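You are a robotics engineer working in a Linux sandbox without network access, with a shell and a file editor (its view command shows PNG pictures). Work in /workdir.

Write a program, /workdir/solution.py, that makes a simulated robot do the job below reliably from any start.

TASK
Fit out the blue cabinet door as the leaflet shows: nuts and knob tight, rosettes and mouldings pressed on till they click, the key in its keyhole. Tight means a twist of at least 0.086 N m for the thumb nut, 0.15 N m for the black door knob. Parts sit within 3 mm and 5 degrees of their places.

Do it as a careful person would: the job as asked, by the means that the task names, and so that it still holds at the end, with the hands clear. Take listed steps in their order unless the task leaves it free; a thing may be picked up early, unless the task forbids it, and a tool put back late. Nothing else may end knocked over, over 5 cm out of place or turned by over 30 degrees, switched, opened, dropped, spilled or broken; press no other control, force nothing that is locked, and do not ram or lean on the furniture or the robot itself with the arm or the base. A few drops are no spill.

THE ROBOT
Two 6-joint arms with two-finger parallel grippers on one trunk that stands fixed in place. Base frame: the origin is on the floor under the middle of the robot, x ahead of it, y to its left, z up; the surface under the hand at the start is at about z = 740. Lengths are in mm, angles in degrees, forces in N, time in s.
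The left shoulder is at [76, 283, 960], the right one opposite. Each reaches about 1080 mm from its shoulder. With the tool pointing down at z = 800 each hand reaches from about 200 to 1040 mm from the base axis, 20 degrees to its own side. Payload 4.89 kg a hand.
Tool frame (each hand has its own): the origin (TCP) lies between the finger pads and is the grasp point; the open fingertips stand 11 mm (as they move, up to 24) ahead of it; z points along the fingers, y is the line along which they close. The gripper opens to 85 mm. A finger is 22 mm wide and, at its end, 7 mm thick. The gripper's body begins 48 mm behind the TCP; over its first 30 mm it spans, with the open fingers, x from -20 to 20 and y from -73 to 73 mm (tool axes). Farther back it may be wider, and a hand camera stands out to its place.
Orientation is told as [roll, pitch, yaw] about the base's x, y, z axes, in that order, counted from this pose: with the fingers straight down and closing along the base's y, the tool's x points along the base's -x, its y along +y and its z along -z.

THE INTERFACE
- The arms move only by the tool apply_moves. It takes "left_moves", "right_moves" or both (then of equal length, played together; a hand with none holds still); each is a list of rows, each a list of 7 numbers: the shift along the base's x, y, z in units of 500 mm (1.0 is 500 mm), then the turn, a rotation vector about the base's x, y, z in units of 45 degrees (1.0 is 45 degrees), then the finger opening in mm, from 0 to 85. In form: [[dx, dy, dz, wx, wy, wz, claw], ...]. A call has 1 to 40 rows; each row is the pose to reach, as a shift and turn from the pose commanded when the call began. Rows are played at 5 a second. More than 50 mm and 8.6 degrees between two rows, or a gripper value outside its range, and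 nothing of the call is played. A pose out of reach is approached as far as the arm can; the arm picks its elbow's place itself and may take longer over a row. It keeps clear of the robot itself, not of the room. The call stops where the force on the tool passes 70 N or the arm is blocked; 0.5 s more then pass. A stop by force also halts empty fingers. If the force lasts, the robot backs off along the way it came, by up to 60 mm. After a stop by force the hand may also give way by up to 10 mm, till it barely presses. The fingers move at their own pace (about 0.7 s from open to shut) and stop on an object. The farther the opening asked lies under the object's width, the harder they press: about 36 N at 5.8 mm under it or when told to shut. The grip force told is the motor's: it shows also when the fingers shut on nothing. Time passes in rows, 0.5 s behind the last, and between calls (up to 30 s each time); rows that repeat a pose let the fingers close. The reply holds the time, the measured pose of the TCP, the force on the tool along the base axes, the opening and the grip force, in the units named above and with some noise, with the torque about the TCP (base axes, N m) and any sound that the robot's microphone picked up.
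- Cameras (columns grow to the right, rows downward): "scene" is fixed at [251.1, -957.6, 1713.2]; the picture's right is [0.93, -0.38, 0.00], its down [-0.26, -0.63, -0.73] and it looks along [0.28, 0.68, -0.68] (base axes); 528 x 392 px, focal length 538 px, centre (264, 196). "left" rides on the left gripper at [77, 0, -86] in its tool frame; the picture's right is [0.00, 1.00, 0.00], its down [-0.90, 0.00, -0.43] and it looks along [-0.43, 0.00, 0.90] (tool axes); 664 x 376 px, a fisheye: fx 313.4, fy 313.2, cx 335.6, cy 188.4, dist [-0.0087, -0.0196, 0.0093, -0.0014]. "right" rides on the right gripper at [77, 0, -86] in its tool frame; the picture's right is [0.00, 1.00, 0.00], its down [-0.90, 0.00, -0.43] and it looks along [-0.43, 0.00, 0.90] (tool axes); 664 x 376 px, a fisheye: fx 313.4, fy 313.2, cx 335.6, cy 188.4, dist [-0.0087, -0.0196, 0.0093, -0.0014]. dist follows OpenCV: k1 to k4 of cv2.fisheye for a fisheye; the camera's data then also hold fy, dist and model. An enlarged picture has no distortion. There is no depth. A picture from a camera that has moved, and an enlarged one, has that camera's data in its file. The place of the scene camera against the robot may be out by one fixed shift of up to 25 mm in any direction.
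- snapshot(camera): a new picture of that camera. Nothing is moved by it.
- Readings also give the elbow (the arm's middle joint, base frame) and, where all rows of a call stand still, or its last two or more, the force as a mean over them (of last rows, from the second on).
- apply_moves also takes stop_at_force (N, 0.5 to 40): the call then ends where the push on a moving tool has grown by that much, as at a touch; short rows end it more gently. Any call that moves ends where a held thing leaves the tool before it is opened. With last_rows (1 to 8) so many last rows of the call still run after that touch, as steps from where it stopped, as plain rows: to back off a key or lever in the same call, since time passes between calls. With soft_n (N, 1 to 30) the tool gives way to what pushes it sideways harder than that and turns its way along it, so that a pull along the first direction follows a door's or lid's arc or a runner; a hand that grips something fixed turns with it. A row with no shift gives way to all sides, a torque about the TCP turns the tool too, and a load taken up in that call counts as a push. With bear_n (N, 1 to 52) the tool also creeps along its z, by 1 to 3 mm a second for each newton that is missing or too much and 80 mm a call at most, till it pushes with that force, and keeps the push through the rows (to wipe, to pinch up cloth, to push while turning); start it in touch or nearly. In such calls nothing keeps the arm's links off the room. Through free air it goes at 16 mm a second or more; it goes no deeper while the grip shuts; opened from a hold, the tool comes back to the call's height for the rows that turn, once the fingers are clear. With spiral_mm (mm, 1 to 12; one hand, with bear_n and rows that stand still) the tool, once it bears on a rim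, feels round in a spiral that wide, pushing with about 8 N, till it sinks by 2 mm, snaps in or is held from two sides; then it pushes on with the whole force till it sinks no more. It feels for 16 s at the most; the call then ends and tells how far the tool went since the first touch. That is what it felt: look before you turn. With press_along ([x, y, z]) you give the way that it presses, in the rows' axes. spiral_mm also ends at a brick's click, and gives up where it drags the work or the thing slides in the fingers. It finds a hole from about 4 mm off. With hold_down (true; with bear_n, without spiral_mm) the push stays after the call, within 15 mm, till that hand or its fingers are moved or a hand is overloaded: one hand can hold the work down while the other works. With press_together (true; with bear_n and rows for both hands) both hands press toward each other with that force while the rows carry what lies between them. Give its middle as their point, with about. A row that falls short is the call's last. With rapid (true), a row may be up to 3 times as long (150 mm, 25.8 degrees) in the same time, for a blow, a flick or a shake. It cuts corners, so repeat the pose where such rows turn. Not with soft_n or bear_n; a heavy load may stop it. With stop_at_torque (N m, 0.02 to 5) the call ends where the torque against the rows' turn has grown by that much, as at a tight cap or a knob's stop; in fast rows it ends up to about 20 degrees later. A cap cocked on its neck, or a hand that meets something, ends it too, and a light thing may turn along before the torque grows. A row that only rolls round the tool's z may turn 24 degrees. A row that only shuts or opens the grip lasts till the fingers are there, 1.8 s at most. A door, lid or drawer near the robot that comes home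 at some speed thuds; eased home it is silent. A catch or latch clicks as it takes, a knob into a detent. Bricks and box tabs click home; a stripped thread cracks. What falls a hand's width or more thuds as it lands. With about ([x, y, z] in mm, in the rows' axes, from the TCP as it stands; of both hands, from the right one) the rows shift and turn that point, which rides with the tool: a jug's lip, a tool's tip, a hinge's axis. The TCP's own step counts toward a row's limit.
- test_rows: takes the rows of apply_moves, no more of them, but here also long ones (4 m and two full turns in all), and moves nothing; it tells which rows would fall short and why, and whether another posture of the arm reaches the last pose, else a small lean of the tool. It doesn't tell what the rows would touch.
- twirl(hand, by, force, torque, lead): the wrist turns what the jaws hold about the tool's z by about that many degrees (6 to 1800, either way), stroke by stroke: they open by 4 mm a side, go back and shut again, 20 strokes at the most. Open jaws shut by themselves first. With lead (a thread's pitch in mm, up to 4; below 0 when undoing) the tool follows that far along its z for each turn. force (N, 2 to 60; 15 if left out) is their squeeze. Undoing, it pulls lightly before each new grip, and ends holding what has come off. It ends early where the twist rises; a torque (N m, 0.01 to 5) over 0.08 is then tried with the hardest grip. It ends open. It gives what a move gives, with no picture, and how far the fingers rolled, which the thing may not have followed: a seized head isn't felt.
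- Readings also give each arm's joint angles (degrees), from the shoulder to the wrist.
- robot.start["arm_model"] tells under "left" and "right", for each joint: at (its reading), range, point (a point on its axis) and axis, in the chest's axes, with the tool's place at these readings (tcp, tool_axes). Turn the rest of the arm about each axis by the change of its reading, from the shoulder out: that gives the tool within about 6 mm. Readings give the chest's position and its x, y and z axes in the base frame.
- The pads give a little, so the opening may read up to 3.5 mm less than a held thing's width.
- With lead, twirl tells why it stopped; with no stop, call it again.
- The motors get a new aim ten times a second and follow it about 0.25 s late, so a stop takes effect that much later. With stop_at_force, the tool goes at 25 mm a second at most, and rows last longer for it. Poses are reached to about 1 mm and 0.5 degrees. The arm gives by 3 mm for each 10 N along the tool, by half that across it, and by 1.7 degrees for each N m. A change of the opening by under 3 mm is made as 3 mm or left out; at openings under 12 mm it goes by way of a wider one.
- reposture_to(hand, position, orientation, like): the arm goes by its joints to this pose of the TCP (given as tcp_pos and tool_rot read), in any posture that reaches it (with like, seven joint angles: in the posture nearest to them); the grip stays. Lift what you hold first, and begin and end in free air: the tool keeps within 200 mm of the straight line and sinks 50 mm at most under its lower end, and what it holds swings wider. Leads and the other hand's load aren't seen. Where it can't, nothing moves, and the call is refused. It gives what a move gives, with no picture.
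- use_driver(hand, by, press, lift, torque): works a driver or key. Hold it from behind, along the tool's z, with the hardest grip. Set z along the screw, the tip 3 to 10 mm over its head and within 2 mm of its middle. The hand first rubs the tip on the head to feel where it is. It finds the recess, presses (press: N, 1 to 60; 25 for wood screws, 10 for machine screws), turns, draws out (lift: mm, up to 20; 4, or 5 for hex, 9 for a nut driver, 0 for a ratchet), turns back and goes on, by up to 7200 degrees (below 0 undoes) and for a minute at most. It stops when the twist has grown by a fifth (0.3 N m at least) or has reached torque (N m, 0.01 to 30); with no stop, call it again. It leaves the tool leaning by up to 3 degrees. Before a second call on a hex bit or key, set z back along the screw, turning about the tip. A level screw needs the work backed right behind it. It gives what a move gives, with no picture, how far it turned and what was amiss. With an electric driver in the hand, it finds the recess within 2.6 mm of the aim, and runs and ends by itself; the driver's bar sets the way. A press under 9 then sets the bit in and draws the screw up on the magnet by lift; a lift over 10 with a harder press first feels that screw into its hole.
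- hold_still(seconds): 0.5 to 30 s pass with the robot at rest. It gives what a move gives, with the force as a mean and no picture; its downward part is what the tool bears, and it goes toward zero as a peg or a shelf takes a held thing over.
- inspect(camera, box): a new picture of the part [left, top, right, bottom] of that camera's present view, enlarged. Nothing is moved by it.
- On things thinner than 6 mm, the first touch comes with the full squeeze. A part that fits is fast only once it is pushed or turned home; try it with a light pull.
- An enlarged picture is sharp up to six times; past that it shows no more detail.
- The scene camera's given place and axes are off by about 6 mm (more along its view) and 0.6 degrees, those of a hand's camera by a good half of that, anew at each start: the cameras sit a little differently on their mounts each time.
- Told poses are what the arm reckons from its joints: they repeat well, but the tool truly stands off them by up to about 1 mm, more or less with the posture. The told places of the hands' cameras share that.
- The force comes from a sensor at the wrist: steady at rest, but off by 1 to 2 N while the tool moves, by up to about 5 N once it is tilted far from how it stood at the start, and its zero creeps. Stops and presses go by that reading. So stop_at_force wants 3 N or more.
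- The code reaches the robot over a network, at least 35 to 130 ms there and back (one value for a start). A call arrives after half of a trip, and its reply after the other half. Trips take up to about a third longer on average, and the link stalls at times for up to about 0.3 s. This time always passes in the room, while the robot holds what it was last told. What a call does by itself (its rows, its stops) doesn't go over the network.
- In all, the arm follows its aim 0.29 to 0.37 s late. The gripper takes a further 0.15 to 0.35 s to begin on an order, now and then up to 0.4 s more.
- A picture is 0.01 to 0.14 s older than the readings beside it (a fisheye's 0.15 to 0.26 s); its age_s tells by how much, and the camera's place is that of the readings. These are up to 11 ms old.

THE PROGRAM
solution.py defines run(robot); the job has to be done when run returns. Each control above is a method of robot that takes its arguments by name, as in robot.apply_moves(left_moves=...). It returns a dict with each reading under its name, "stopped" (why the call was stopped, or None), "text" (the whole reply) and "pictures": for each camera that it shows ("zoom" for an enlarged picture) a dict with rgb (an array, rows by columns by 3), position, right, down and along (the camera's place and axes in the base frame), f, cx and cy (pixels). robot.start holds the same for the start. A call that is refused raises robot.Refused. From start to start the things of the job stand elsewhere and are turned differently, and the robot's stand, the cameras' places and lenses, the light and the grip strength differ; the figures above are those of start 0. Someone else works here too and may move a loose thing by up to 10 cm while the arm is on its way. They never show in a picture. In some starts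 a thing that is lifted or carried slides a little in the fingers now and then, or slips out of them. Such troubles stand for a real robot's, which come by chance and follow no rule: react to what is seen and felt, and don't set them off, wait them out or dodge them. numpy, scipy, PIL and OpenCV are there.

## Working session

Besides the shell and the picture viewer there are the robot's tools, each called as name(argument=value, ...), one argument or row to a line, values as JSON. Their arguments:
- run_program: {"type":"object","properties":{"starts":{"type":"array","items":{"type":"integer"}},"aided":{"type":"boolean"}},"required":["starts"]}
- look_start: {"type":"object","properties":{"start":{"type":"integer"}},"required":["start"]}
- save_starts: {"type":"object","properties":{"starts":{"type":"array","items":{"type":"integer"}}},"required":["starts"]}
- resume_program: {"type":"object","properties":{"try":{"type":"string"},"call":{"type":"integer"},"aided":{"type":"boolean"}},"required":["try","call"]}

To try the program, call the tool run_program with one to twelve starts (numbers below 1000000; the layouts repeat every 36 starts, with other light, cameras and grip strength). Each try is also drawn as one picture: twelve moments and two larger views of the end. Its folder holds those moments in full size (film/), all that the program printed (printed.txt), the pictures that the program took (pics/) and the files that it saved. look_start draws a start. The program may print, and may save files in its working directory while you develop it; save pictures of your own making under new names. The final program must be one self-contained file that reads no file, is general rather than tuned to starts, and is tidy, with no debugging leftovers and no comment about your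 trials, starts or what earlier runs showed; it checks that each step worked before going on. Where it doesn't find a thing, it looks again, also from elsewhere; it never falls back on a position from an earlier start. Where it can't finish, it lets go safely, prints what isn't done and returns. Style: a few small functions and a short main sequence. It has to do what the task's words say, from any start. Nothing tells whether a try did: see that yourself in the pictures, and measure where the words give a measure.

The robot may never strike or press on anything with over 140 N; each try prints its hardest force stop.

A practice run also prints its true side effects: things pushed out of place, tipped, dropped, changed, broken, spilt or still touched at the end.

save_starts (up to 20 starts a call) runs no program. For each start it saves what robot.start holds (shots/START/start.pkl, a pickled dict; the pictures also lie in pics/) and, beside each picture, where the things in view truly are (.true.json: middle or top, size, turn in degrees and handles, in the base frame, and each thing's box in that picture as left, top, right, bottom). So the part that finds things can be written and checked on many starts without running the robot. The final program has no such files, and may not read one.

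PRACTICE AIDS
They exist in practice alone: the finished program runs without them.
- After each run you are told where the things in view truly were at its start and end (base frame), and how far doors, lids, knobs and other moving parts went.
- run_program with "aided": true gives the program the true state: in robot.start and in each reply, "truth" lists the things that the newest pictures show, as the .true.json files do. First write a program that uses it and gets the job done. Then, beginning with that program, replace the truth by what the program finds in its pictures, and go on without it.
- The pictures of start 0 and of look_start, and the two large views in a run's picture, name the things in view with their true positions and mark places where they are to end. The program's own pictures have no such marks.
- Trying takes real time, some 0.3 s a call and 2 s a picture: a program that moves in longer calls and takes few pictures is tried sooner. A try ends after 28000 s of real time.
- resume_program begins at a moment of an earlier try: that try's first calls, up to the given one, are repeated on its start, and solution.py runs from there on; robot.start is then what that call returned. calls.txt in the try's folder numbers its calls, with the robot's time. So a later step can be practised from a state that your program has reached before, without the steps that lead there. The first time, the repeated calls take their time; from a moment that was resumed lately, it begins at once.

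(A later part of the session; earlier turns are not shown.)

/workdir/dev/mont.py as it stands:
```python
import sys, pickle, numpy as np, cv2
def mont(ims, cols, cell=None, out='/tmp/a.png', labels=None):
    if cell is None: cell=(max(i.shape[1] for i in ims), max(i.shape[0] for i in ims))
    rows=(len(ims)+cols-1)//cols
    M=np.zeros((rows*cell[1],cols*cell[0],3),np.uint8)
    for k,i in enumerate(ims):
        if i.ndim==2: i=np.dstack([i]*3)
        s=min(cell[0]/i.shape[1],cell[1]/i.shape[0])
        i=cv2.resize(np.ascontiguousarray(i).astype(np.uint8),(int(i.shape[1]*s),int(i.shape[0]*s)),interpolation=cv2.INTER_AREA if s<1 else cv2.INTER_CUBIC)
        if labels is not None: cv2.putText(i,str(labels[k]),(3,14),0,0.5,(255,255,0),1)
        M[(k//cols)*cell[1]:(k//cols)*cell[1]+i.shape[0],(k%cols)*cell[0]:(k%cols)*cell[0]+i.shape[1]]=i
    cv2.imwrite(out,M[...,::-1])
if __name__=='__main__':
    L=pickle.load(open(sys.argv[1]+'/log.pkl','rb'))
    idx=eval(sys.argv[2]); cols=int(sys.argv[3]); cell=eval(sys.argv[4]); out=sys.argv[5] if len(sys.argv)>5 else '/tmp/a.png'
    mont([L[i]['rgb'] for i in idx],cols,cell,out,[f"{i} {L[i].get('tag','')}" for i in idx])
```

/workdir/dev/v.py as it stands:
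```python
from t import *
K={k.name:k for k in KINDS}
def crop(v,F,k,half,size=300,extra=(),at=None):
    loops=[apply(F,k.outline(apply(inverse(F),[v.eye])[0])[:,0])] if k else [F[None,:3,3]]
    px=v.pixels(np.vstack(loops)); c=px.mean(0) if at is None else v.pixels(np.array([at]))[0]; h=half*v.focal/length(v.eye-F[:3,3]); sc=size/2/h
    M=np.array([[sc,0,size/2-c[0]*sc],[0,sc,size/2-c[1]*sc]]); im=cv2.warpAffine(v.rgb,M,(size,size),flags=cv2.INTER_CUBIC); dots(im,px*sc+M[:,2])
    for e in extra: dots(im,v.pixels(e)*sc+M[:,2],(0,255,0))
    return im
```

```bash
cd /workdir; cat src/f_job.py; cat dev/log.py dev/look.py
```

```text
# ---------------------------------------------------------------- looking

def door_views(bench, arm):
    """Pictures of the door from different places and turns of one hand."""
    heading, views = np.degrees(arm.heading(bench.door[:3, 3])), []
    spots = [(-140, 0, 228, 0), (-30, 110 * arm.sign, 228, 0), (-30, -110 * arm.sign, 228, 0)]
    for x, y, z, yaw in spots + [(0, 0, 158, heading + turn) for turn in (-115, 0, 115)]:
        bench.go(arm, np.r_[bench.door[:3, 3] + (x, y, z), 0, 0, yaw], 85)
        views.append(arm.picture())
    return views


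def find_door(bench, arm):
    """Finds the door as this hand has it, and the error of its camera."""
    for _ in range(3):
        views = door_views(bench, arm)
        arm.door, arm.camera_error, share = calibrate(views, rough_door(views[:3]))
        bench.door = arm.door
        if share > 0.4:
            return
    raise Lost('the door was not found')


def survey(bench):
    """Finds the door, the leaflet and the loose parts."""
    for arm in bench.arms:
        arm.reach(arm.rest)
    for arm in bench.arms:
        find_door(bench, arm)
    views = [bench.look_at(spot) for spot in bench.lookouts()]
    for view, prism in itertools.product(views, DOOR[:6]):
        view.hide(apply(bench.door, cloud([prism], 10)))
    bench.leaflet = find_leaflet([view for view, (x, _) in zip(views, LOOKOUTS) if x > 200], bench.door)
    for view in views:
        bench.note(view)
    look_in_window(bench)


def look_in_window(bench):
    """The door's window is deep, so the camera has to be right over each half of it."""
    for point in apply(bench.door, [(97, 40, 0), (97, -40, 0)]):
        bench.note(bench.look_at(point, 200))


def search(bench, kind, near):
    """Looks over the table, outward from a point and ever more closely, till a part of this kind shows."""
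    spots = sorted(bench.lookouts(), key=lambda spot: length(spot - near))
    for height, yaw in ((230, 0), (230, 70), (230, -70), (310, 0)):
        for spot in [near, *spots]:
            bench.note(bench.look_at(spot, height, yaw))
            if bench.loose([kind]):
                return
    raise Lost(f'no {kind.name} was found')


def orient_key(bench, key):
    """Looks at the key from its side, and turns its frame so that x points along the bit."""
    yaw = wrap(poses_of(key.place)[5] + 90, 180)
    view = bench.look_at(apply(frame(*key.at, yaw), [(-70, 0, 0)])[0], 140, yaw)
    bench.note(view)
    key.place = measure(view, KEY, key.place).place
    if not bit_ahead(view, key):
        key.place = key.place @ frame(yaw=180)


def aim(bench, plan, opening):
    """Brings the hand over a part and measures it. Returns whether it still lies as planned."""
    arm, part, before = plan.arm, plan.part, plan.part.place
    above = hover(before @ plan.grip, before)
    bench.go(arm, above, 85 if arm.gaps(above, 85, bench.obstacles(arm)).min() > 3 else opening)
    view = arm.picture()
    bench.note(view)
    if part not in bench.loose():
        return False
    close = measure(view, part.kind, part.place)
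    if close.quality > 0.35:
        part.place = close.place
    return length(part.at - before[:3, 3]) < 4 and abs(poses_of(inverse(before) @ part.place)[5]) < 5


# ---------------------------------------------------------------- handling

def descend(arm, pose, opening):
    """Comes down on a pose in stages, which evens out the joints' friction, and stops at anything in the way."""
    arm.stay(opening, rows=1)
    arm.reach(raised(pose, 50))
    arm.reach(raised(pose, 16), stop_at_force=8)
    arm.reach(pose, step=3, stop_at_force=6)


def lower(arm, pose, free):
    """Lowers the hand, through the last free mm gently, till it touches. Returns how far over the pose it is then."""
    arm.reach(raised(pose, free + 12), stop_at_force=8)
    arm.reach(raised(pose, free + 3), step=3, stop_at_force=8)
    arm.move(raised(pose, -3), step=1.2, stop_at_force=3)
    return arm.pose[2] - pose[2]


def let_go(arm, opening):
    """Opens the fingers and lifts them to the carrying height."""
    arm.stay(opening)
    arm.move(raised(arm.pose, 20), step=10)
    arm.move(raised(arm.pose, max(CARRY + 30 - arm.pose[2], 10)))


def check_grip(arm, kind):
    if abs(arm.width - kind.width) > 2.5:
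        raise Trouble(f'the {kind.name} is not in the fingers as it should be')


def take(bench, plan):
    """Grips and lifts a part. Returns the plan with the grip as it came out."""
    part, arm = plan.part, plan.arm
    bench.seen.remove(part)
    descend(arm, poses_of(part.place @ plan.grip), part.kind.opening)
    arm.stay(0)
    check_grip(arm, part.kind)
    miss = apply(inverse(part.place @ plan.grip), [arm.pose[:3]])[0]
    bench.held = plan = plan._replace(grip=plan.grip @ frame(miss[0], 0, miss[2]))
    arm.reach(hover(frames(arm.pose), part.place), step=25)
    return plan


def carry(bench, plan, height):
    """Brings the held part to a height over its goal."""
    kind, arm = plan.part.kind, plan.arm
    bench.go(arm, hover(plan.goal @ plan.grip, plan.goal), load=apply(inverse(plan.grip), body(kind)))
    arm.reach(raised(poses_of(plan.goal @ plan.grip), height))
    check_grip(arm, kind)


def release(bench):
    let_go(bench.held.arm, bench.held.part.kind.opening)
    bench.held = None


def put_down(bench, plan):
    carry(bench, plan, 35)
    lower(plan.arm, poses_of(plan.goal @ plan.grip), 3)
    release(bench)
    bench.seen.append(Part(plan.part.kind, plan.goal, plan.part.quality))


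def set_aside(bench, plan):
    put_down(bench, take(bench, plan))


def drag(bench, plan):
    arm, part = plan.arm, plan.part
    bench.seen.remove(part)
    arm.stay(0)
    arm.reach(raised(poses_of(part.place @ plan.grip), 45))
    lower(arm, poses_of(part.place @ plan.grip), 8)
    way = line(arm.aim, arm.aim + np.r_[plan.goal[:3, 3] - part.at, 0, 0, 0], 5)
    arm.play([arm.aim] * 4 + list(way), bear_n=6, press_along=[0, 0, -1])
    let_go(arm, 0)
    bench.note(bench.look_at(plan.goal[:3, 3], 200))


def make_reachable(bench, parts, seat):
    """Moves one of these parts, or else a part that hems it in, a step toward where it can go to its seat."""
    neighbours = sorted(bench.loose(), key=lambda other: length(other.at - parts[0].at))[1:4]
    for group in (parts, neighbours):
        for planner, mover in ((bench.aside, set_aside), (bench.drag, drag)):
            for part in group:
                plan = part.kind is not KEY and planner(part, seat if part in parts else None)
                if plan:
                    if aim(bench, plan, 0 if mover is drag else part.kind.opening):
                        mover(bench, plan)
                    return
    raise Lost(f'no {seat.kind.name} can be reached')


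# ---------------------------------------------------------------- fitting

def line_up(bench, plan):
    """The pose that seats the held part, from one picture that shows both it and the door."""
    kind, arm, grip = plan.part.kind, plan.arm, plan.grip
    view, hand = arm.picture(), frames(arm.pose)
    held = measure(view, kind, hand @ inverse(grip), 3)
    if kind is HINGE and held.quality > 0.35:
        grip = inverse(held.place) @ hand
    for part in [held, *bench.fitted]:
        view.hide(apply(part.place, body(part.kind)))
    return poses_of(door_shift(view, arm.door) @ plan.goal @ grip)


def set_on(arm, pose, seat):
    """Lowers the held part over its studs or into its hole, feeling round for them if need be."""
    if lower(arm, pose, seat.entry) > seat.rest + 1.7 and seat.kind is not HINGE:
        arm.stay(rows=5, bear_n=7, press_along=[0, 0, -1], spiral_mm=4)
    check_grip(arm, seat.kind)
    if arm.pose[2] - pose[2] > seat.rest + 3.2:
        raise Trouble(f'the {seat.kind.name} does not go on')


def screw_down(arm, kind):
    pitch, twist = THREADS[kind]
    for _ in range(5):
        stop = arm.call('twirl', hand=arm.side, by=1800, force=15, torque=twist, lead=pitch)
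        if 'rose to the torque' in (stop or ''):
            return
    raise Trouble(f'the {kind.name} does not come tight')


def press_home(bench, part, force):
    """Presses on the middle of a part with the shut fingers. Returns whether it clicked."""
    plan = bench.press(part, part.place[None])
    if plan is None:
        return False
    arm, clicks = plan.arm, plan.arm.clicks
    bench.go(arm, hover(part.place @ plan.grip, part.place), 0)
    lower(arm, poses_of(part.place @ plan.grip), 4)
    arm.stay(rows=10, bear_n=force)
    let_go(arm, 0)
    return arm.clicks > clicks


def install(bench, plan, seat):
    kind, arm, clicks = seat.kind, plan.arm, plan.arm.clicks
    plan = take(bench, plan)
    carry(bench, plan, seat.entry + 20)
    set_on(arm, line_up(bench, plan), seat)
    if kind in THREADS:
        screw_down(arm, kind)
    if kind in PUSHES and abs(plan.grip[0, 3]) < 20:
        arm.stay(rows=10, bear_n=PUSHES[kind])
    release(bench)
    part = Part(kind, plan.goal)
    if kind in PUSHES and arm.clicks == clicks and not any(press_home(bench, part, PUSHES[kind] + more) for more in (0, 15)):
        print(f'The {kind.name} did not click')
    bench.fitted.append(part)


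def recover(bench):
    """After some trouble: puts a part that is still held back where it lay, frees the hands and looks again."""
    plan = bench.held
    if plan and abs(plan.arm.width - plan.part.kind.width) < 2.5:
        plan.arm.move(raised(plan.arm.pose, max(CARRY + 30 - plan.arm.pose[2], 10)), step=10)
        put_down(bench, plan._replace(goal=plan.part.place))
    bench.held = None
    for arm in bench.arms:
        if length(arm.pose[:3] - arm.rest[:3]) > 20:
            let_go(arm, arm.claw or min(arm.width + 6, 85))
            bench.note(bench.look_at(arm.pose[:3], 220))


def advance(bench, seat):
    """Does the next thing that a step of the leaflet needs."""
    hemmed, parts = next(bench.shut_in(), None), bench.loose([seat.kind])
    if hemmed:
        make_reachable(bench, [hemmed], next(later for later in SEATS if later.kind is hemmed.kind))
    elif not parts:
        search(bench, seat.kind, bench.last_seen.get(seat.kind, bench.door[:3, 3]))
    else:
        if seat.kind is KEY:
            orient_key(bench, parts[0])
        plan = easiest([bench.direct(part, seat) for part in parts])
        bench.last_seen[seat.kind] = (plan.part if plan else parts[0]).at
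        if plan is None:
            make_reachable(bench, parts, seat)
        elif aim(bench, plan, seat.kind.opening):
            install(bench, plan, seat)


def fit(bench, seat):
    """One step of the leaflet, taken up again after any trouble."""
    done, troubled = len(bench.fitted), False
    for _ in range(30):
        try:
            if troubled:
                recover(bench)
            troubled = False
            advance(bench, seat)
        except Trouble as trouble:
            print(trouble)
            troubled = True
        if len(bench.fitted) > done:
            return
    raise Lost(f'the {seat.kind.name} could not be fitted')


def run(robot):
    bench = Bench(robot)
    try:
        survey(bench)
        for seat in SEATS:
            fit(bench, seat)
    except (Lost, Trouble) as trouble:
        print('Not done:', trouble)
    for arm in bench.arms:
        bench.go(arm, arm.rest)


# ---- dev only
import pickle as _pk, traceback as _tb, sys as _sys, builtins as _bi
_LOG, _CALLS, _LAST = [], [], {'t': 0, 'n': 0}
def _stack():
    f, names = _sys._getframe(2), []
    while f and f.f_code.co_name != '_run' and len(names) < 12:
        if f.f_code.co_name == 'run': break
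        names.append(f.f_code.co_name); f = f.f_back
    return '/'.join(n for n in names[::-1] if n not in ('call', 'play', 'move', 'reach', '_logged', '<listcomp>') and n[0] != '_')
def print(*a): _bi.print(f"[{_LAST['n']} {_LAST['t']:.0f}s]", *[str(x)[:130] for x in a])
class _Spy:
    def __init__(s, robot): s._r = robot; s.start = robot.start; s.Refused = robot.Refused; s.n = 0
    def __getattr__(s, name):
        def call(**k):
            r = getattr(s._r, name)(**k); s.n += 1; _LAST['reply'] = r; _LAST['n'] = s.n
            if 'time_s' in r:
                _LAST['t'] = r['time_s']
                side = k.get('hand') or ('left' if 'left_moves' in k else 'right')
                _CALLS.append(dict(n=s.n, t=r['time_s'], name=name, side=side, where=_stack(), opts={a: b for a, b in k.items() if 'moves' not in a}, stop=r['stopped'],
                    pose=np.r_[r[side + '_tcp_pos'], r[side + '_tool_rot']], w=r[side + '_grip_width'], F=r[side + '_contact_force'], M=r[side + '_moment'], step=len(_LAST['bench'].fitted) if 'bench' in _LAST else 0, truth=r.get('truth'), pics=list(r.get('pictures',{})), plan=(lambda p: p and (p.part.kind.name, p.part.place, p.grip, p.goal))(_loc('plan')),
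                    extra=[l for l in r['text'].split('\n') if not l.startswith(('left_', 'right_', 'chest', 'time_s', 'left joints', 'right joints', 'stopped in', 'stops so'))]))
            return r
        return call
_init = Bench.__init__
def _init2(self, robot): _init(self, robot); _LAST['bench'] = self
Bench.__init__ = _init2
def _loc(name):
    f = _sys._getframe(2)
    while f:
        if name in f.f_locals: return f.f_locals[name]
        f = f.f_back
_picture = Arm.picture
def _logged(self, *a, **k):
    v = _picture(self, *a, **k); r = _LAST['reply']; b = _LAST.get('bench'); plan = _loc('plan'); grip = plan and plan.grip; pose = _loc('pose')
    p = dict(r['pictures']['zoom']); p['rgb'] = cv2.imencode('.png', v.rgb)[1]
    _LOG.append(dict(pic=p, error=self.camera_error, pose=self.pose, width=self.width, side=self.side, door=self.door, truth=r.get('truth'), t=_LAST.get('t'), n=_LAST['n'], tag=_stack(),
        leaflet=b and b.leaflet, step=b and len(b.fitted), seen=b and [(q.kind.name, q.place, q.quality) for q in b.seen], fitted=b and [(q.kind.name, q.place) for q in b.fitted],
        plan=plan and (plan.part.kind.name, plan.part.place, plan.grip, plan.goal), grip=grip, target=pose))
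    return v
Arm.picture = _logged
_run = run
def run(robot):
    try:
        _run(_Spy(robot))
    except Exception:
        _bi.print('CRASH', _tb.format_exc()[-700:])
    finally:
        _pk.dump(_LOG, open('log.pkl', 'wb')); _pk.dump(_CALLS, open('calls.pkl', 'wb'))
        print('fitted', len(_LAST['bench'].fitted))


_install = install
def install(bench, plan, seat):
    _install(bench, plan, seat)
    next(a for a in bench.arms[::-1] if length(a.pose[:3] - a.rest[:3]) > 20).picture()
```

run_program(
  starts=[0,4,7,3],
  aided=true,
)

```text
start 0: the program ran to its end; ended at 1652 s after 1053 calls; force stops 0; side effects: wd nut1 is still touched; picture: runs/018_start0/film.png
truly, at the start (base frame, mm): brass hinge middle [608.0, 315.0, 746.0], turned 56.0 degrees; brass hinge middle [446.0, 130.0, 746.0], turned -147.0 degrees; knob backplate middle [968.0, 230.0, 744.0], turned 52.0 degrees; stencilled panel middle [474.0, -287.0, 749.0], turned 170.0 degrees; cabinet key middle [701.0, 352.0, 777.0], turned -96.0 degrees; thumb nut middle [772.0, 191.0, 750.0], turned 151.0 degrees; thumb nut middle [756.0, 302.0, 750.0], turned -44.0 degrees; thumb nut middle [523.0, 284.0, 750.0], turned -169.0 degrees; thumb nut middle [364.0, 219.0, 750.0], turned -56.0 degrees; black door knob middle [763.0, 97.0, 756.0], turned 164.0 degrees; carved rosette middle [597.0, 5.0, 748.0], turned -68.0 degrees; carved rosette middle [651.0, 481.0, 748.0], turned -147.0 degrees; carved rosette middle [581.0, 167.0, 748.0], turned -111.0 degrees; carved rosette middle [830.0, 204.0, 748.0], turned 30.0 degrees; long moulding middle [780.0, -287.0, 746.0], turned -83.0 degrees; long moulding middle [772.0, -76.0, 746.0], turned -108.0 degrees
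truly, at the end (base frame, mm): brass hinge middle [724.0, -125.0, 778.0], turned -90.0 degrees; brass hinge middle [724.0, 45.0, 778.0], turned -90.0 degrees; knob backplate middle [968.0, 230.0, 744.0], turned 52.0 degrees; stencilled panel middle [474.0, -287.0, 749.0], turned 170.0 degrees; cabinet key middle [701.0, 352.0, 777.0], turned -96.0 degrees; thumb nut middle [717.0, 23.0, 787.0], turned -24.0 degrees; thumb nut middle [330.0, 295.0, 1037.0], turned -43.0 degrees; thumb nut middle [717.0, 67.0, 785.0], turned 178.0 degrees; thumb nut middle [364.0, 227.0, 750.0], turned -55.0 degrees; black door knob middle [763.0, 97.0, 756.0], turned 164.0 degrees; carved rosette middle [419.0, -39.0, 748.0], turned -68.0 degrees; carved rosette middle [651.0, 481.0, 748.0], turned -147.0 degrees; carved rosette middle [581.0, 167.0, 748.0], turned -111.0 degrees; carved rosette middle [830.0, 204.0, 748.0], turned 30.0 degrees; long moulding middle [780.0, -287.0, 746.0], turned -83.0 degrees; long moulding middle [772.0, -76.0, 746.0], turned -108.0 degrees
the left arm was stopped in row 3 (left hand): the force on the tool changed by as much as was asked; the commanded pose now lies 
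[600 1055s] the left arm was stopped in row 4 (left hand): the force on the tool changed by as much as was asked; the commanded pose now lies 
[630 1095s] the left arm was stopped in row 4 (left hand): the force on the tool changed by as much as was asked; the commanded pose now lies 
[660 1134s] the left arm was stopped in row 4 (left hand): the force on the tool changed by as much as was asked; the commanded pose now lies 
[690 1174s] the left arm was stopped in row 3 (left hand): the force on the tool changed by as much as was asked; the commanded pose now lies 
[720 1215s] the left arm was stopped in row 3 (left hand): the force on the tool changed by as much as was asked; the commanded pose now lies 
[750 1257s] the left arm was stopped in row 4 (left hand): the force on the tool changed by as much as was asked; the commanded pose now lies 
[780 1298s] the left arm was stopped in row 3 (left hand): the force on the tool changed by as much as was asked; the commanded pose now lies 
[810 1338s] the left arm was stopped in row 4 (left hand): the force on the tool changed by as much as was asked; the commanded pose now lies 
[840 1378s] the left arm was stopped in row 3 (left hand): the force on the tool changed by as much as was asked; the commanded pose now lies 
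[870 1417s] the left arm was stopped in row 3 (left hand): the force on the tool changed by as much as was asked; the commanded pose now lies 
[900 1455s] the left arm was stopped in row 4 (left hand): the force on the tool changed by as much as was asked; the commanded pose now lies 
[930 1494s] the left arm was stopped in row 3 (left hand): the force on the tool changed by as much as was asked; the commanded pose now lies 
[960 1532s] the left arm was stopped in row 4 (left hand): the force on the tool changed by as much as was asked; the commanded pose now lies 
[990 1570s] the left arm was stopped in row 4 (left hand): the force on the tool changed by as much as was asked; the commanded pose now lies 
[1020 1608s] the left arm was stopped in row 4 (left hand): the force on the tool changed by as much as was asked; the commanded pose now lies 
[1050 1647s] the left arm was stopped in row 3 (left hand): the force on the tool changed by as much as was asked; the commanded pose now lies 
[1050 1647s] Not done: the thumb nut could not be fitted
[1053 1652s] fitted 3

start 4: the program ran to its end; ended at 1692 s after 1035 calls; force stops 0; side effects: wd nut2 is still touched; picture: runs/018_start4/film.png
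truly, at the start (base frame, mm): brass hinge middle [634.0, 299.0, 746.0], turned -17.0 degrees; brass hinge middle [730.0, 474.0, 746.0], turned 0.0 degrees; knob backplate middle [771.0, 155.0, 744.0], turned -6.0 degrees; stencilled panel middle [479.0, -316.0, 749.0], turned 99.0 degrees; cabinet key middle [804.0, 353.0, 777.0], turned -95.0 degrees; thumb nut middle [654.0, -51.0, 750.0], turned -155.0 degrees; thumb nut middle [633.0, 484.0, 750.0], turned 137.0 degrees; thumb nut middle [622.0, 141.0, 750.0], turned -38.0 degrees; thumb nut middle [750.0, 379.0, 750.0], turned 4.0 degrees; black door knob middle [1023.0, 304.0, 756.0], turned -34.0 degrees; carved rosette middle [506.0, 118.0, 748.0], turned 33.0 degrees; carved rosette middle [605.0, 201.0, 748.0], turned 22.0 degrees; carved rosette middle [1008.0, 216.0, 748.0], turned 82.0 degrees; carved rosette middle [836.0, 150.0, 748.0], turned -68.0 degrees; long moulding middle [639.0, -388.0, 746.0], turned -100.0 degrees; long moulding middle [719.0, -382.0, 746.0], turned -89.0 degrees
truly, at the end (base frame, mm): brass hinge middle [774.0, 46.0, 778.0], turned -90.0 degrees; brass hinge middle [774.0, -125.0, 778.0], turned -90.0 degrees; knob backplate middle [771.0, 155.0, 744.0], turned -6.0 degrees; stencilled panel middle [479.0, -316.0, 749.0], turned 99.0 degrees; cabinet key middle [804.0, 353.0, 777.0], turned -95.0 degrees; thumb nut middle [767.0, 67.0, 785.0], turned -166.0 degrees; thumb nut middle [633.0, 484.0, 750.0], turned 137.0 degrees; thumb nut middle [330.0, 295.0, 1036.0], turned -34.0 degrees; thumb nut middle [767.0, 23.0, 785.0], turned -128.0 degrees; black door knob middle [1023.0, 304.0, 756.0], turned -34.0 degrees; carved rosette middle [506.0, 118.0, 748.0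], turned 33.0 degrees; carved rosette middle [605.0, 201.0, 748.0], turned 22.0 degrees; carved rosette middle [1008.0, 216.0, 748.0], turned 82.0 degrees; carved rosette middle [836.0, 150.0, 748.0], turned -68.0 degrees; long moulding middle [639.0, -388.0, 746.0], turned -100.0 degrees; long moulding middle [719.0, -382.0, 746.0], turned -89.0 degrees
the left arm was stopped in row 4 (left hand): the force on the tool changed by as much as was asked; the commanded pose now lies 
[582 1094s] the left arm was stopped in row 3 (left hand): the force on the tool changed by as much as was asked; the commanded pose now lies 
[612 1134s] the left arm was stopped in row 4 (left hand): the force on the tool changed by as much as was asked; the commanded pose now lies 
[642 1174s] the left arm was stopped in row 3 (left hand): the force on the tool changed by as much as was asked; the commanded pose now lies 
[672 1214s] the left arm was stopped in row 4 (left hand): the force on the tool changed by as much as was asked; the commanded pose now lies 
[702 1255s] the left arm was stopped in row 3 (left hand): the force on the tool changed by as much as was asked; the commanded pose now lies 
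[732 1293s] the left arm was stopped in row 3 (left hand): the force on the tool changed by as much as was asked; the commanded pose now lies 
[762 1333s] the left arm was stopped in row 4 (left hand): the force on the tool changed by as much as was asked; the commanded pose now lies 
[792 1372s] the left arm was stopped in row 4 (left hand): the force on the tool changed by as much as was asked; the commanded pose now lies 
[822 1411s] the left arm was stopped in row 3 (left hand): the force on the tool changed by as much as was asked; the commanded pose now lies 
[852 1449s] the left arm was stopped in row 3 (left hand): the force on the tool changed by as much as was asked; the commanded pose now lies 
[882 1488s] the left arm was stopped in row 4 (left hand): the force on the tool changed by as much as was asked; the commanded pose now lies 
[912 1527s] the left arm was stopped in row 4 (left hand): the force on the tool changed by as much as was asked; the commanded pose now lies 
[942 1568s] the left arm was stopped in row 3 (left hand): the force on the tool changed by as much as was asked; the commanded pose now lies 
[972 1607s] the left arm was stopped in row 4 (left hand): the force on the tool changed by as much as was asked; the commanded pose now lies 
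[1002 1646s] the left arm was stopped in row 3 (left hand): the force on the tool changed by as much as was asked; the commanded pose now lies 
[1032 1686s] the left arm was stopped in row 3 (left hand): the force on the tool changed by as much as was asked; the commanded pose now lies 
[1032 1686s] Not done: the thumb nut could not be fitted
[1035 1692s] fitted 3

start 7: the program ran to its end; ended at 1985 s after 767 calls; force stops 0; side effects: none; picture: runs/018_start7/film.png
truly, at the start (base frame, mm): brass hinge middle [645.0, 207.0, 746.0], turned -85.0 degrees; brass hinge middle [641.0, 502.0, 746.0], turned 33.0 degrees; knob backplate middle [433.0, 55.0, 744.0], turned 49.0 degrees; stencilled panel middle [619.0, -351.0, 749.0], turned -91.0 degrees; cabinet key middle [717.0, 290.0, 777.0], turned -80.0 degrees; thumb nut middle [449.0, 382.0, 750.0], turned -61.0 degrees; thumb nut middle [437.0, -111.0, 750.0], turned -171.0 degrees; thumb nut middle [589.0, 187.0, 750.0], turned -48.0 degrees; thumb nut middle [727.0, 198.0, 750.0], turned 36.0 degrees; black door knob middle [465.0, 264.0, 756.0], turned 146.0 degrees; carved rosette middle [781.0, 168.0, 748.0], turned -82.0 degrees; carved rosette middle [508.0, 139.0, 748.0], turned 79.0 degrees; carved rosette middle [683.0, 393.0, 748.0], turned 29.0 degrees; carved rosette middle [586.0, 396.0, 748.0], turned -178.0 degrees; long moulding middle [397.0, -263.0, 746.0], turned 69.0 degrees; long moulding middle [783.0, -393.0, 746.0], turned 180.0 degrees
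truly, at the end (base frame, mm): brass hinge middle [724.0, 45.0, 778.0], turned -90.0 degrees; brass hinge middle [724.0, -125.0, 778.0], turned -90.0 degrees; knob backplate middle [524.0, -39.0, 776.0], turned 49.0 degrees; stencilled panel middle [621.0, -40.0, 776.0], turned -90.0 degrees; cabinet key middle [717.0, 290.0, 777.0], turned -80.0 degrees; thumb nut middle [717.0, -103.0, 785.0], turned -74.0 degrees; thumb nut middle [717.0, 23.0, 785.0], turned 170.0 degrees; thumb nut middle [717.0, 67.0, 785.0], turned -68.0 degrees; thumb nut middle [717.0, -147.0, 785.0], turned 17.0 degrees; black door knob middle [524.0, -40.0, 797.0], turned 129.0 degrees; carved rosette middle [684.0, 62.0, 780.0], turned -79.0 degrees; carved rosette middle [556.0, -142.0, 780.0], turned -169.0 degrees; carved rosette middle [556.0, 62.0, 780.0], turned -16.0 degrees; carved rosette middle [684.0, -142.0, 780.0], turned -178.0 degrees; long moulding middle [397.0, -263.0, 746.0], turned 69.0 degrees; long moulding middle [783.0, -393.0, 746.0], turned 180.0 degrees
[764 1979s] Not done: no short moulding was found
[767 1985s] fitted 14

start 3: the program ran to its end; ended at 1933 s after 720 calls; force stops 0; side effects: none; picture: runs/018_start3/film.png
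truly, at the start (base frame, mm): brass hinge middle [686.0, 268.0, 746.0], turned 163.0 degrees; brass hinge middle [503.0, 337.0, 746.0], turned 141.0 degrees; knob backplate middle [948.0, 319.0, 744.0], turned -111.0 degrees; stencilled panel middle [562.0, -307.0, 749.0], turned 74.0 degrees; cabinet key middle [876.0, 323.0, 777.0], turned -106.0 degrees; thumb nut middle [783.0, 171.0, 750.0], turned 169.0 degrees; thumb nut middle [910.0, 2.0, 750.0], turned 77.0 degrees; thumb nut middle [627.0, 424.0, 750.0], turned 81.0 degrees; thumb nut middle [757.0, 276.0, 750.0], turned -168.0 degrees; black door knob middle [880.0, 207.0, 756.0], turned 135.0 degrees; carved rosette middle [757.0, 13.0, 748.0], turned 111.0 degrees; carved rosette middle [778.0, -51.0, 748.0], turned -136.0 degrees; carved rosette middle [801.0, 368.0, 748.0], turned 175.0 degrees; carved rosette middle [843.0, 467.0, 748.0], turned -15.0 degrees; long moulding middle [797.0, -334.0, 746.0], turned -103.0 degrees; long moulding middle [918.0, -443.0, 746.0], turned 98.0 degrees
truly, at the end (base frame, mm): brass hinge middle [874.0, 45.0, 778.0], turned -90.0 degrees; brass hinge middle [874.0, -125.0, 778.0], turned -90.0 degrees; knob backplate middle [674.0, -40.0, 776.0], turned -110.0 degrees; stencilled panel middle [770.0, -40.0, 776.0], turned 90.0 degrees; cabinet key middle [674.0, -100.0, 785.0], turned -90.0 degrees; thumb nut middle [867.0, -103.0, 785.0], turned 104.0 degrees; thumb nut middle [867.0, 23.0, 785.0], turned 59.0 degrees; thumb nut middle [867.0, -147.0, 785.0], turned 15.0 degrees; thumb nut middle [867.0, 67.0, 785.0], turned 174.0 degrees; black door knob middle [674.0, -40.0, 797.0], turned 116.0 degrees; carved rosette middle [834.0, 62.0, 780.0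], turned 155.0 degrees; carved rosette middle [834.0, -142.0, 780.0], turned -137.0 degrees; carved rosette middle [706.0, 62.0, 780.0], turned 122.0 degrees; carved rosette middle [706.0, -142.0, 780.0], turned -16.0 degrees; long moulding middle [834.0, -40.0, 779.0], turned -90.0 degrees; long moulding middle [706.0, -40.0, 779.0], turned -90.0 degrees
[720 1933s] fitted 18
```

```bash
cd /workdir; head -c 1500 runs/018_start0/printed.txt; echo; head -c 900 runs/018_start4/printed.txt; echo; cat dev/calls.py; cat dev/ev.py; cat dev/t.py
```

```text
[189 512s] the thumb nut does not come tight
[210 540s] the left arm was stopped in row 3 (left hand): the force on the tool changed by as much as was asked; the commanded pose now lies 
[240 581s] the left arm was stopped in row 3 (left hand): the force on the tool changed by as much as was asked; the commanded pose now lies 
[270 621s] the left arm was stopped in row 3 (left hand): the force on the tool changed by as much as was asked; the commanded pose now lies 
[300 661s] the left arm was stopped in row 4 (left hand): the force on the tool changed by as much as was asked; the commanded pose now lies 
[330 700s] the left arm was stopped in row 4 (left hand): the force on the tool changed by as much as was asked; the commanded pose now lies 
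[360 740s] the left arm was stopped in row 3 (left hand): the force on the tool changed by as much as was asked; the commanded pose now lies 
[390 780s] the left arm was stopped in row 4 (left hand): the force on the tool changed by as much as was asked; the commanded pose now lies 
[420 820s] the left arm was stopped in row 3 (left hand): the force on the tool changed by as much as was asked; the commanded pose now lies 
[450 859s] the left arm was stopped in row 4 (left hand): the force on the tool changed by as much as was asked; the commanded pose now lies 
[480 898s] the left arm was stopped in row 4 (left hand): the force on the tool changed by as much as was asked; the commanded pose now lies 
[510 938s] the left arm was stopped
[187 565s] the thumb nut does not come tight
[201 585s] the thumb nut is not in the fingers as it should be
[222 613s] the left arm was stopped in row 4 (left hand): the force on the tool changed by as much as was asked; the commanded pose now lies 
[252 654s] the left arm was stopped in row 3 (left hand): the force on the tool changed by as much as was asked; the commanded pose now lies 
[282 694s] the left arm was stopped in row 3 (left hand): the force on the tool changed by as much as was asked; the commanded pose now lies 
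[312 734s] the left arm was stopped in row 4 (left hand): the force on the tool changed by as much as was asked; the commanded pose now lies 
[342 774s] the left arm was stopped in row 4 (left hand): the force on the tool changed by as much as was asked; the commanded pose now lies 
[372 816s] the left arm was stopped in row 3 (left hand): the force on the tool ch
import pickle,sys,numpy as np
np.set_printoptions(suppress=True, precision=1, linewidth=200)
def calls(run): return pickle.load(open(f'/workdir/runs/{run}/calls.pkl','rb'))
def show(c): print(c['n'],f"{c['t']:.0f}s",c['side'][0],c['where'][-34:],' '.join(f'{x:.1f}' for x in c['pose']),'w',c['w'],'F',' '.join(f'{x:.0f}' for x in c['F']),(c['stop'] or '').replace('stopped in row','r').replace('the force on the tool changed by as much as was asked','TOUCH').split('; the commanded')[0][:110],[e[:90] for e in c['extra']] or '')
if __name__=='__main__':
    for c in calls(sys.argv[1]):
        if eval(sys.argv[2],dict(c)): show(c)
from v import *
from calls import calls, show
def around(run,n,before=7,after=1):
    C=calls(run); name=None
    for c in C:
        if n-before<=c['n']<=n+after:
            show(c)
def near(truth,at,r=120): return [(t['name'],t['centre'],t['yaw'],t['tilt']) for t in truth or [] if np.hypot(*(np.array(t['centre'][:2])-at[:2]))<r]
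def event(run,n,pics=True):
    L=load(run); around(run,n)
    a=[l for l in L if l['n']<n][-1]; b=[l for l in L if l['n']>n][0]
    at=a['plan'][1][:3,3]; print(' plan',a['plan'][0],poses_of(a['plan'][1]),'grip',poses_of(a['plan'][2]))
    print(' before',near(a['truth'],at)); print(' after',near(b['truth'],at,200))
    return [a['pic']['rgb'],b['pic']['rgb']]
if __name__=='__main__':
    ims=[]
    for a in sys.argv[1:]:
        r,n=a.split(':'); print('==',a); ims+=event(r,int(n))
    mont(ims,4,(330,330))
import sys, pickle, glob, time
sys.path.insert(0,'/workdir'); sys.path.insert(0,'/workdir/dev')
import numpy as np, cv2
np.set_printoptions(suppress=True, precision=2, linewidth=170)
exec(''.join(open(f).read() for f in sorted(glob.glob('/workdir/src/[a-z]_*.py'))))
from mont import mont
def load(run):
    L=pickle.load(open(f'/workdir/runs/{run}/log.pkl','rb'))
    for l in L: l['pic']['rgb']=cv2.imdecode(l['pic']['rgb'],1)
    return L
def vw(l, error=None): return View(l['pic'], l['error'] if error is None else error, frames(l['pose']), l['width'])
def dots(im, px, c=(255,0,255)):
    for u,v in px:
        if 0<=u<im.shape[1]-1 and 0<=v<im.shape[0]-1: im[int(round(v)),int(round(u))]=c
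S11=[0,1,3,4,5,6,7,8,10,13,16,19]
def load11(s):
    C=pickle.load(open('/workdir/dev/cal011.pkl','rb')); L=load(f'011_start{s}')
    for l in L: l['door'],l['error']=C[s,l['side']]
    return L
TRUTH=pickle.load(open('/workdir/dev/truth.pkl','rb'))
```

```bash
cd /workdir; python dev/calls.py 018_start0 "140<n<212"; echo; python dev/calls.py 018_start4 "name=='twirl' or 175<n<203"
```

```text
141 206s l nce/install/install/release/let_go 741.1 -125.4 820.6 0.0 -0.1 -89.6 w 18.0 F 0 -0 -1  
142 207s l nce/install/install/release/let_go 741.0 -125.1 857.7 0.0 -0.1 -89.6 w 18.0 F 0 -0 -1  
143 208s l fit/advance/install/picture/stay 741.0 -125.2 857.8 0.0 -0.1 -89.6 w 18.0 F 0 -1 0  
145 211s l fit/advance/aim/go 521.6 283.0 862.1 -0.4 0.3 0.2 w 84.9 F 1 -1 -1  
146 212s l fit/advance/aim/picture/stay 522.1 283.5 862.2 -0.2 0.4 0.0 w 84.9 F 0 -1 -0  
148 214s l /install/install/take/descend/stay 522.1 283.6 862.6 -0.2 0.4 0.0 w 24.5 F 0 -1 -1  
149 215s l vance/install/install/take/descend 522.3 283.4 824.7 0.1 -0.2 0.0 w 24.5 F 0 0 0  
150 217s l vance/install/install/take/descend 522.7 283.6 790.1 0.1 -0.2 0.0 w 24.5 F 0 -0 -0  
151 219s l vance/install/install/take/descend 522.8 284.4 774.0 0.1 -0.2 0.0 w 24.5 F -0 -1 -0  
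152 220s l /advance/install/install/take/stay 522.4 283.6 773.9 0.1 -0.2 0.5 w 17.7 F -0 -1 -0  
153 222s l fit/advance/install/install/take 522.3 283.3 861.4 0.1 -0.2 0.5 w 17.7 F 0 -0 -2  
154 224s l t/advance/install/install/carry/go 715.3 67.3 861.3 0.1 0.3 0.0 w 17.7 F 0 -0 -0  
155 225s l fit/advance/install/install/carry 715.8 67.4 839.1 -0.1 -0.1 0.1 w 17.7 F 0 0 -0  
156 226s l stall/install/line_up/picture/stay 715.9 67.6 839.2 -0.1 -0.1 0.1 w 17.7 F 0 -0 -1  
158 227s l vance/install/install/set_on/lower 715.8 67.9 830.8 -0.1 -0.1 0.1 w 17.7 F 0 -1 -0  
159 228s l vance/install/install/set_on/lower 715.6 67.8 821.6 -0.1 -0.1 0.1 w 17.7 F 0 -0 0  
160 230s l vance/install/install/set_on/lower 716.3 67.2 813.9 -0.2 0.0 0.1 w 17.7 F 1 -0 0 r 9 (left hand): TOUCH 
161 294s l advance/install/install/screw_down 716.1 67.1 811.8 0.3 0.7 -169.9 w 26.4 F 0 -0 -0  ['fingers rolled: 1070.0', 'strokes: 7']
162 355s l advance/install/install/screw_down 715.6 67.4 809.1 1.1 0.4 -170.4 w 26.4 F -0 -0 0  ['fingers rolled: 900.0', 'strokes: 6']
163 388s l advance/install/install/screw_down 715.7 67.4 809.2 -0.5 -0.8 -13.6 w 26.4 F -1 -1 -0 the twist at the wrist rose to the torque asked for ['fingers rolled: 202.0', 'strokes: 4', 'stopped: the twist at the wrist rose to the torque asked for']
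164 389s l nstall/install/release/let_go/stay 715.7 67.4 809.2 -0.5 -0.8 -13.6 w 23.6 F -1 -1 -0  
165 390s l nce/install/install/release/let_go 715.6 67.4 829.4 -0.5 -0.8 -13.6 w 23.6 F 1 -1 -1  
166 391s l nce/install/install/release/let_go 715.5 67.6 858.2 -0.5 -0.8 -13.6 w 23.6 F 0 0 -1  
167 392s l fit/advance/install/picture/stay 715.4 67.6 858.0 -0.5 -0.8 -13.6 w 23.6 F 0 0 -0  
169 394s l fit/advance/aim/go 772.1 190.7 862.0 -0.1 -0.2 0.4 w 85.2 F -0 -0 0  
170 395s l fit/advance/aim/picture/stay 772.0 190.6 861.7 0.1 -0.2 0.4 w 85.2 F -0 0 -0  
172 397s l /install/install/take/descend/stay 772.0 190.5 861.7 0.1 -0.2 0.4 w 24.5 F -0 0 -1  
173 398s l vance/install/install/take/descend 771.8 191.0 824.4 -0.2 0.3 -0.2 w 24.5 F 0 -1 0  
174 400s l vance/install/install/take/descend 771.5 191.3 789.7 0.2 0.2 0.4 w 24.5 F -0 -1 1  
175 402s l vance/install/install/take/descend 771.4 191.5 774.5 0.0 -0.2 -0.1 w 24.5 F 0 -0 -0  
176 403s l /advance/install/install/take/stay 771.4 191.4 774.8 0.0 -0.2 -0.1 w 17.7 F -0 -0 0  
177 405s l fit/advance/install/install/take 771.4 191.4 862.1 0.0 -0.2 -0.1 w 17.7 F 0 0 -0  
178 406s l t/advance/install/install/carry/go 715.7 23.7 862.3 -0.2 -0.1 -0.1 w 17.7 F 0 -0 0  
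179 407s l fit/advance/install/install/carry 715.8 23.5 840.0 0.0 0.3 0.4 w 17.7 F -0 -0 -1  
180 408s l stall/install/line_up/picture/stay 715.7 23.5 839.9 0.0 0.3 0.4 w 17.7 F -1 -0 -0  
182 409s l vance/install/install/set_on/lower 715.7 23.5 831.5 -0.2 -0.2 -0.1 w 17.7 F 0 -0 0  
183 411s l vance/install/install/set_on/lower 715.8 23.5 822.8 -0.2 -0.1 -0.1 w 17.7 F 0 -1 1  
184 413s l vance/install/install/set_on/lower 716.0 23.1 814.6 -0.1 -0.1 -0.1 w 17.7 F -0 -1 0 r 9 (left hand): TOUCH 
185 476s l advance/install/install/screw_down 715.7 23.1 813.6 0.9 -0.7 -170.0 w 27.3 F -1 -1 0  ['fingers rolled: 1070.0', 'strokes: 7']
186 506s l advance/install/install/screw_down 715.9 23.1 820.4 -0.5 0.8 9.7 w 0.0 F -0 0 0 the grip shut on nothing ['fingers rolled: 180.0', 'strokes: 2', 'stopped: the grip shut on nothing']
187 508s l advance/install/install/screw_down 715.9 23.0 820.4 -0.5 0.8 9.7 w 0.0 F -1 0 0 the jaws are shut, and hold nothing ['fingers rolled: 0.0', 'strokes: 0', 'stopped: the jaws are shut, and hold nothing']
188 510s l advance/install/install/screw_down 715.9 23.0 820.4 -0.5 0.8 9.7 w 0.0 F -1 0 0 the jaws are shut, and hold nothing ['fingers rolled: 0.0', 'strokes: 0', 'stopped: the jaws are shut, and hold nothing']
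189 512s l advance/install/install/screw_down 715.9 23.0 820.4 -0.5 0.8 9.7 w 0.0 F -1 1 0 the jaws are shut, and hold nothing ['fingers rolled: 0.0', 'strokes: 0', 'stopped: the jaws are shut, and hold nothing']
190 514s l fit/recover/let_go/stay 715.9 23.1 820.4 -0.5 0.8 9.7 w 5.9 F -0 0 0  
191 515s l fit/recover/let_go 716.1 23.1 840.7 -0.5 0.8 9.7 w 5.9 F -0 -0 -0  
192 516s l fit/recover/let_go 715.9 23.6 857.9 -0.5 0.8 9.7 w 5.9 F 0 0 -0  
193 518s l fit/recover/look_at/go 695.4 24.4 960.3 -0.1 -0.1 -0.1 w 84.9 F 0 -0 -0  
194 518s l fit/recover/look_at/picture/stay 695.5 24.3 960.1 -0.1 -0.1 -0.1 w 84.9 F -0 -1 -0  
196 522s l fit/advance/aim/go 363.5 219.6 861.9 -0.2 -0.2 -0.1 w 84.9 F -0 -0 0  
197 523s l fit/advance/aim/picture/stay 363.5 219.5 862.0 -0.1 -0.1 -0.1 w 84.9 F -0 -0 0  
199 525s l /install/install/take/descend/stay 363.5 219.5 862.0 -0.1 -0.1 -0.1 w 23.9 F -0 -0 0  
200 526s l vance/install/install/take/descend 363.4 219.6 824.4 0.1 0.4 0.4 w 23.9 F 0 -1 0  
201 528s l vance/install/install/take/descend 363.3 219.6 789.7 -0.1 0.0 0.4 w 23.9 F 0 -0 0  
202 530s l vance/install/install/take/descend 363.5 219.6 773.9 -0.1 0.0 -0.1 w 23.9 F 0 -0 1  
203 531s l /advance/install/install/take/stay 363.5 219.6 773.8 -0.1 0.0 -0.1 w 17.7 F 0 -0 0  
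204 533s l fit/advance/install/install/take 363.1 219.7 862.0 -0.1 0.1 -0.1 w 17.7 F 0 -0 -1  
205 536s l t/advance/install/install/carry/go 716.1 23.5 861.5 0.2 0.0 -0.1 w 17.7 F 0 -0 -0  
206 536s l fit/advance/install/install/carry 716.1 23.6 839.3 0.1 -0.1 -0.1 w 17.7 F -1 -0 -0  
207 537s l stall/install/line_up/picture/stay 716.0 23.7 839.1 0.2 0.0 -0.1 w 17.7 F -1 0 0  
209 538s l vance/install/install/set_on/lower 715.6 23.0 830.6 0.2 0.0 0.4 w 17.7 F -0 -1 1  
210 540s l vance/install/install/set_on/lower 715.7 23.1 830.6 0.2 0.0 0.4 w 17.7 F 0 -1 1 r 3 (left hand): TOUCH 
211 541s l fit/recover 715.8 23.1 857.9 0.2 0.0 0.4 w 17.7 F 1 -0 0  

159 303s l advance/install/install/screw_down 766.6 66.4 811.5 -0.6 0.3 -170.3 w 26.5 F 0 0 -0  ['fingers rolled: 1070.0', 'strokes: 7']
160 364s l advance/install/install/screw_down 767.0 66.9 809.8 0.1 0.8 -170.8 w 27.2 F 1 0 -0  ['fingers rolled: 900.0', 'strokes: 6']
161 397s l advance/install/install/screw_down 766.7 66.7 809.7 0.8 -0.5 -18.7 w 26.5 F 0 0 -0 the twist at the wrist rose to the torque asked for ['fingers rolled: 204.0', 'strokes: 4', 'stopped: the twist at the wrist rose to the torque asked for']
176 418s l t/advance/install/install/carry/go 766.5 22.9 861.3 -0.1 0.3 0.0 w 18.0 F 1 0 -1  
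177 419s l fit/advance/install/install/carry 766.6 22.9 839.6 -0.1 0.2 0.0 w 18.0 F 0 0 -1  
178 420s l stall/install/line_up/picture/stay 766.6 23.0 839.2 -0.1 0.2 0.0 w 18.0 F 0 0 -0  
180 421s l vance/install/install/set_on/lower 767.2 23.9 831.0 -0.1 0.3 0.0 w 18.0 F 1 -0 -1  
181 422s l vance/install/install/set_on/lower 767.1 23.2 822.3 0.4 0.0 0.0 w 18.0 F 1 0 -1  
182 425s l vance/install/install/set_on/lower 767.0 22.8 814.1 0.3 0.0 0.0 w 18.0 F 1 0 1 r 9 (left hand): TOUCH 
183 487s l advance/install/install/screw_down 766.8 23.1 812.9 0.9 0.2 -170.5 w 26.5 F 1 0 0  ['fingers rolled: 1070.0', 'strokes: 7']
184 558s l advance/install/install/screw_down 765.8 22.9 819.7 0.3 -1.0 -93.1 w 0.0 F 1 -0 0 the grip shut on nothing ['fingers rolled: 847.0', 'strokes: 6', 'stopped: the grip shut on nothing']
185 560s l advance/install/install/screw_down 765.8 22.9 819.7 0.3 -1.0 -93.1 w 0.0 F 1 0 0 the jaws are shut, and hold nothing ['fingers rolled: 0.0', 'strokes: 0', 'stopped: the jaws are shut, and hold nothing']
186 563s l advance/install/install/screw_down 765.8 22.9 819.7 0.3 -1.0 -93.1 w 0.0 F 1 0 0 the jaws are shut, and hold nothing ['fingers rolled: 0.0', 'strokes: 0', 'stopped: the jaws are shut, and hold nothing']
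187 565s l advance/install/install/screw_down 765.8 23.0 819.7 0.3 -1.0 -93.1 w 0.0 F 1 0 -0 the jaws are shut, and hold nothing ['fingers rolled: 0.0', 'strokes: 0', 'stopped: the jaws are shut, and hold nothing']
188 566s l fit/recover/let_go/stay 765.8 23.0 819.6 0.3 -1.0 -93.1 w 6.1 F 0 0 -0  
189 568s l fit/recover/let_go 765.8 23.3 839.5 0.3 -1.0 -93.1 w 6.1 F 0 -0 -0  
190 568s l fit/recover/let_go 765.7 23.4 857.9 0.3 -1.0 -93.1 w 6.1 F 1 -0 -1  
191 572s l fit/recover/look_at/go 745.7 23.7 960.1 0.0 -0.2 0.1 w 85.3 F 0 0 -0  
192 573s l fit/recover/look_at/picture/stay 745.7 23.7 960.1 0.0 -0.2 -0.1 w 85.3 F 1 0 0  
194 575s l fit/advance/aim/go 621.7 140.9 862.1 -0.1 -0.3 -0.1 w 85.3 F 0 0 -0  
195 576s l fit/advance/aim/picture/stay 621.6 140.9 862.2 0.1 -0.2 -0.1 w 85.3 F 1 0 -0  
197 578s l /install/install/take/descend/stay 621.7 140.9 862.2 0.0 -0.2 -0.1 w 24.1 F 1 0 -0  
198 579s l vance/install/install/take/descend 622.1 141.5 823.3 -0.1 0.5 0.4 w 24.1 F 1 0 -0  
199 581s l vance/install/install/take/descend 621.2 141.8 790.1 0.1 -0.1 -0.1 w 24.1 F 1 -0 0  
200 583s l vance/install/install/take/descend 622.1 141.5 774.1 0.0 -0.1 -0.1 w 24.1 F 1 -0 -1  
201 585s l /advance/install/install/take/stay 622.1 141.5 774.1 0.1 -0.1 -0.1 w 0.0 F 2 -0 -0  
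202 586s l fit/recover/let_go/stay 622.1 141.5 774.1 0.1 -0.1 -0.1 w 6.1 F 1 -0 -0  
```

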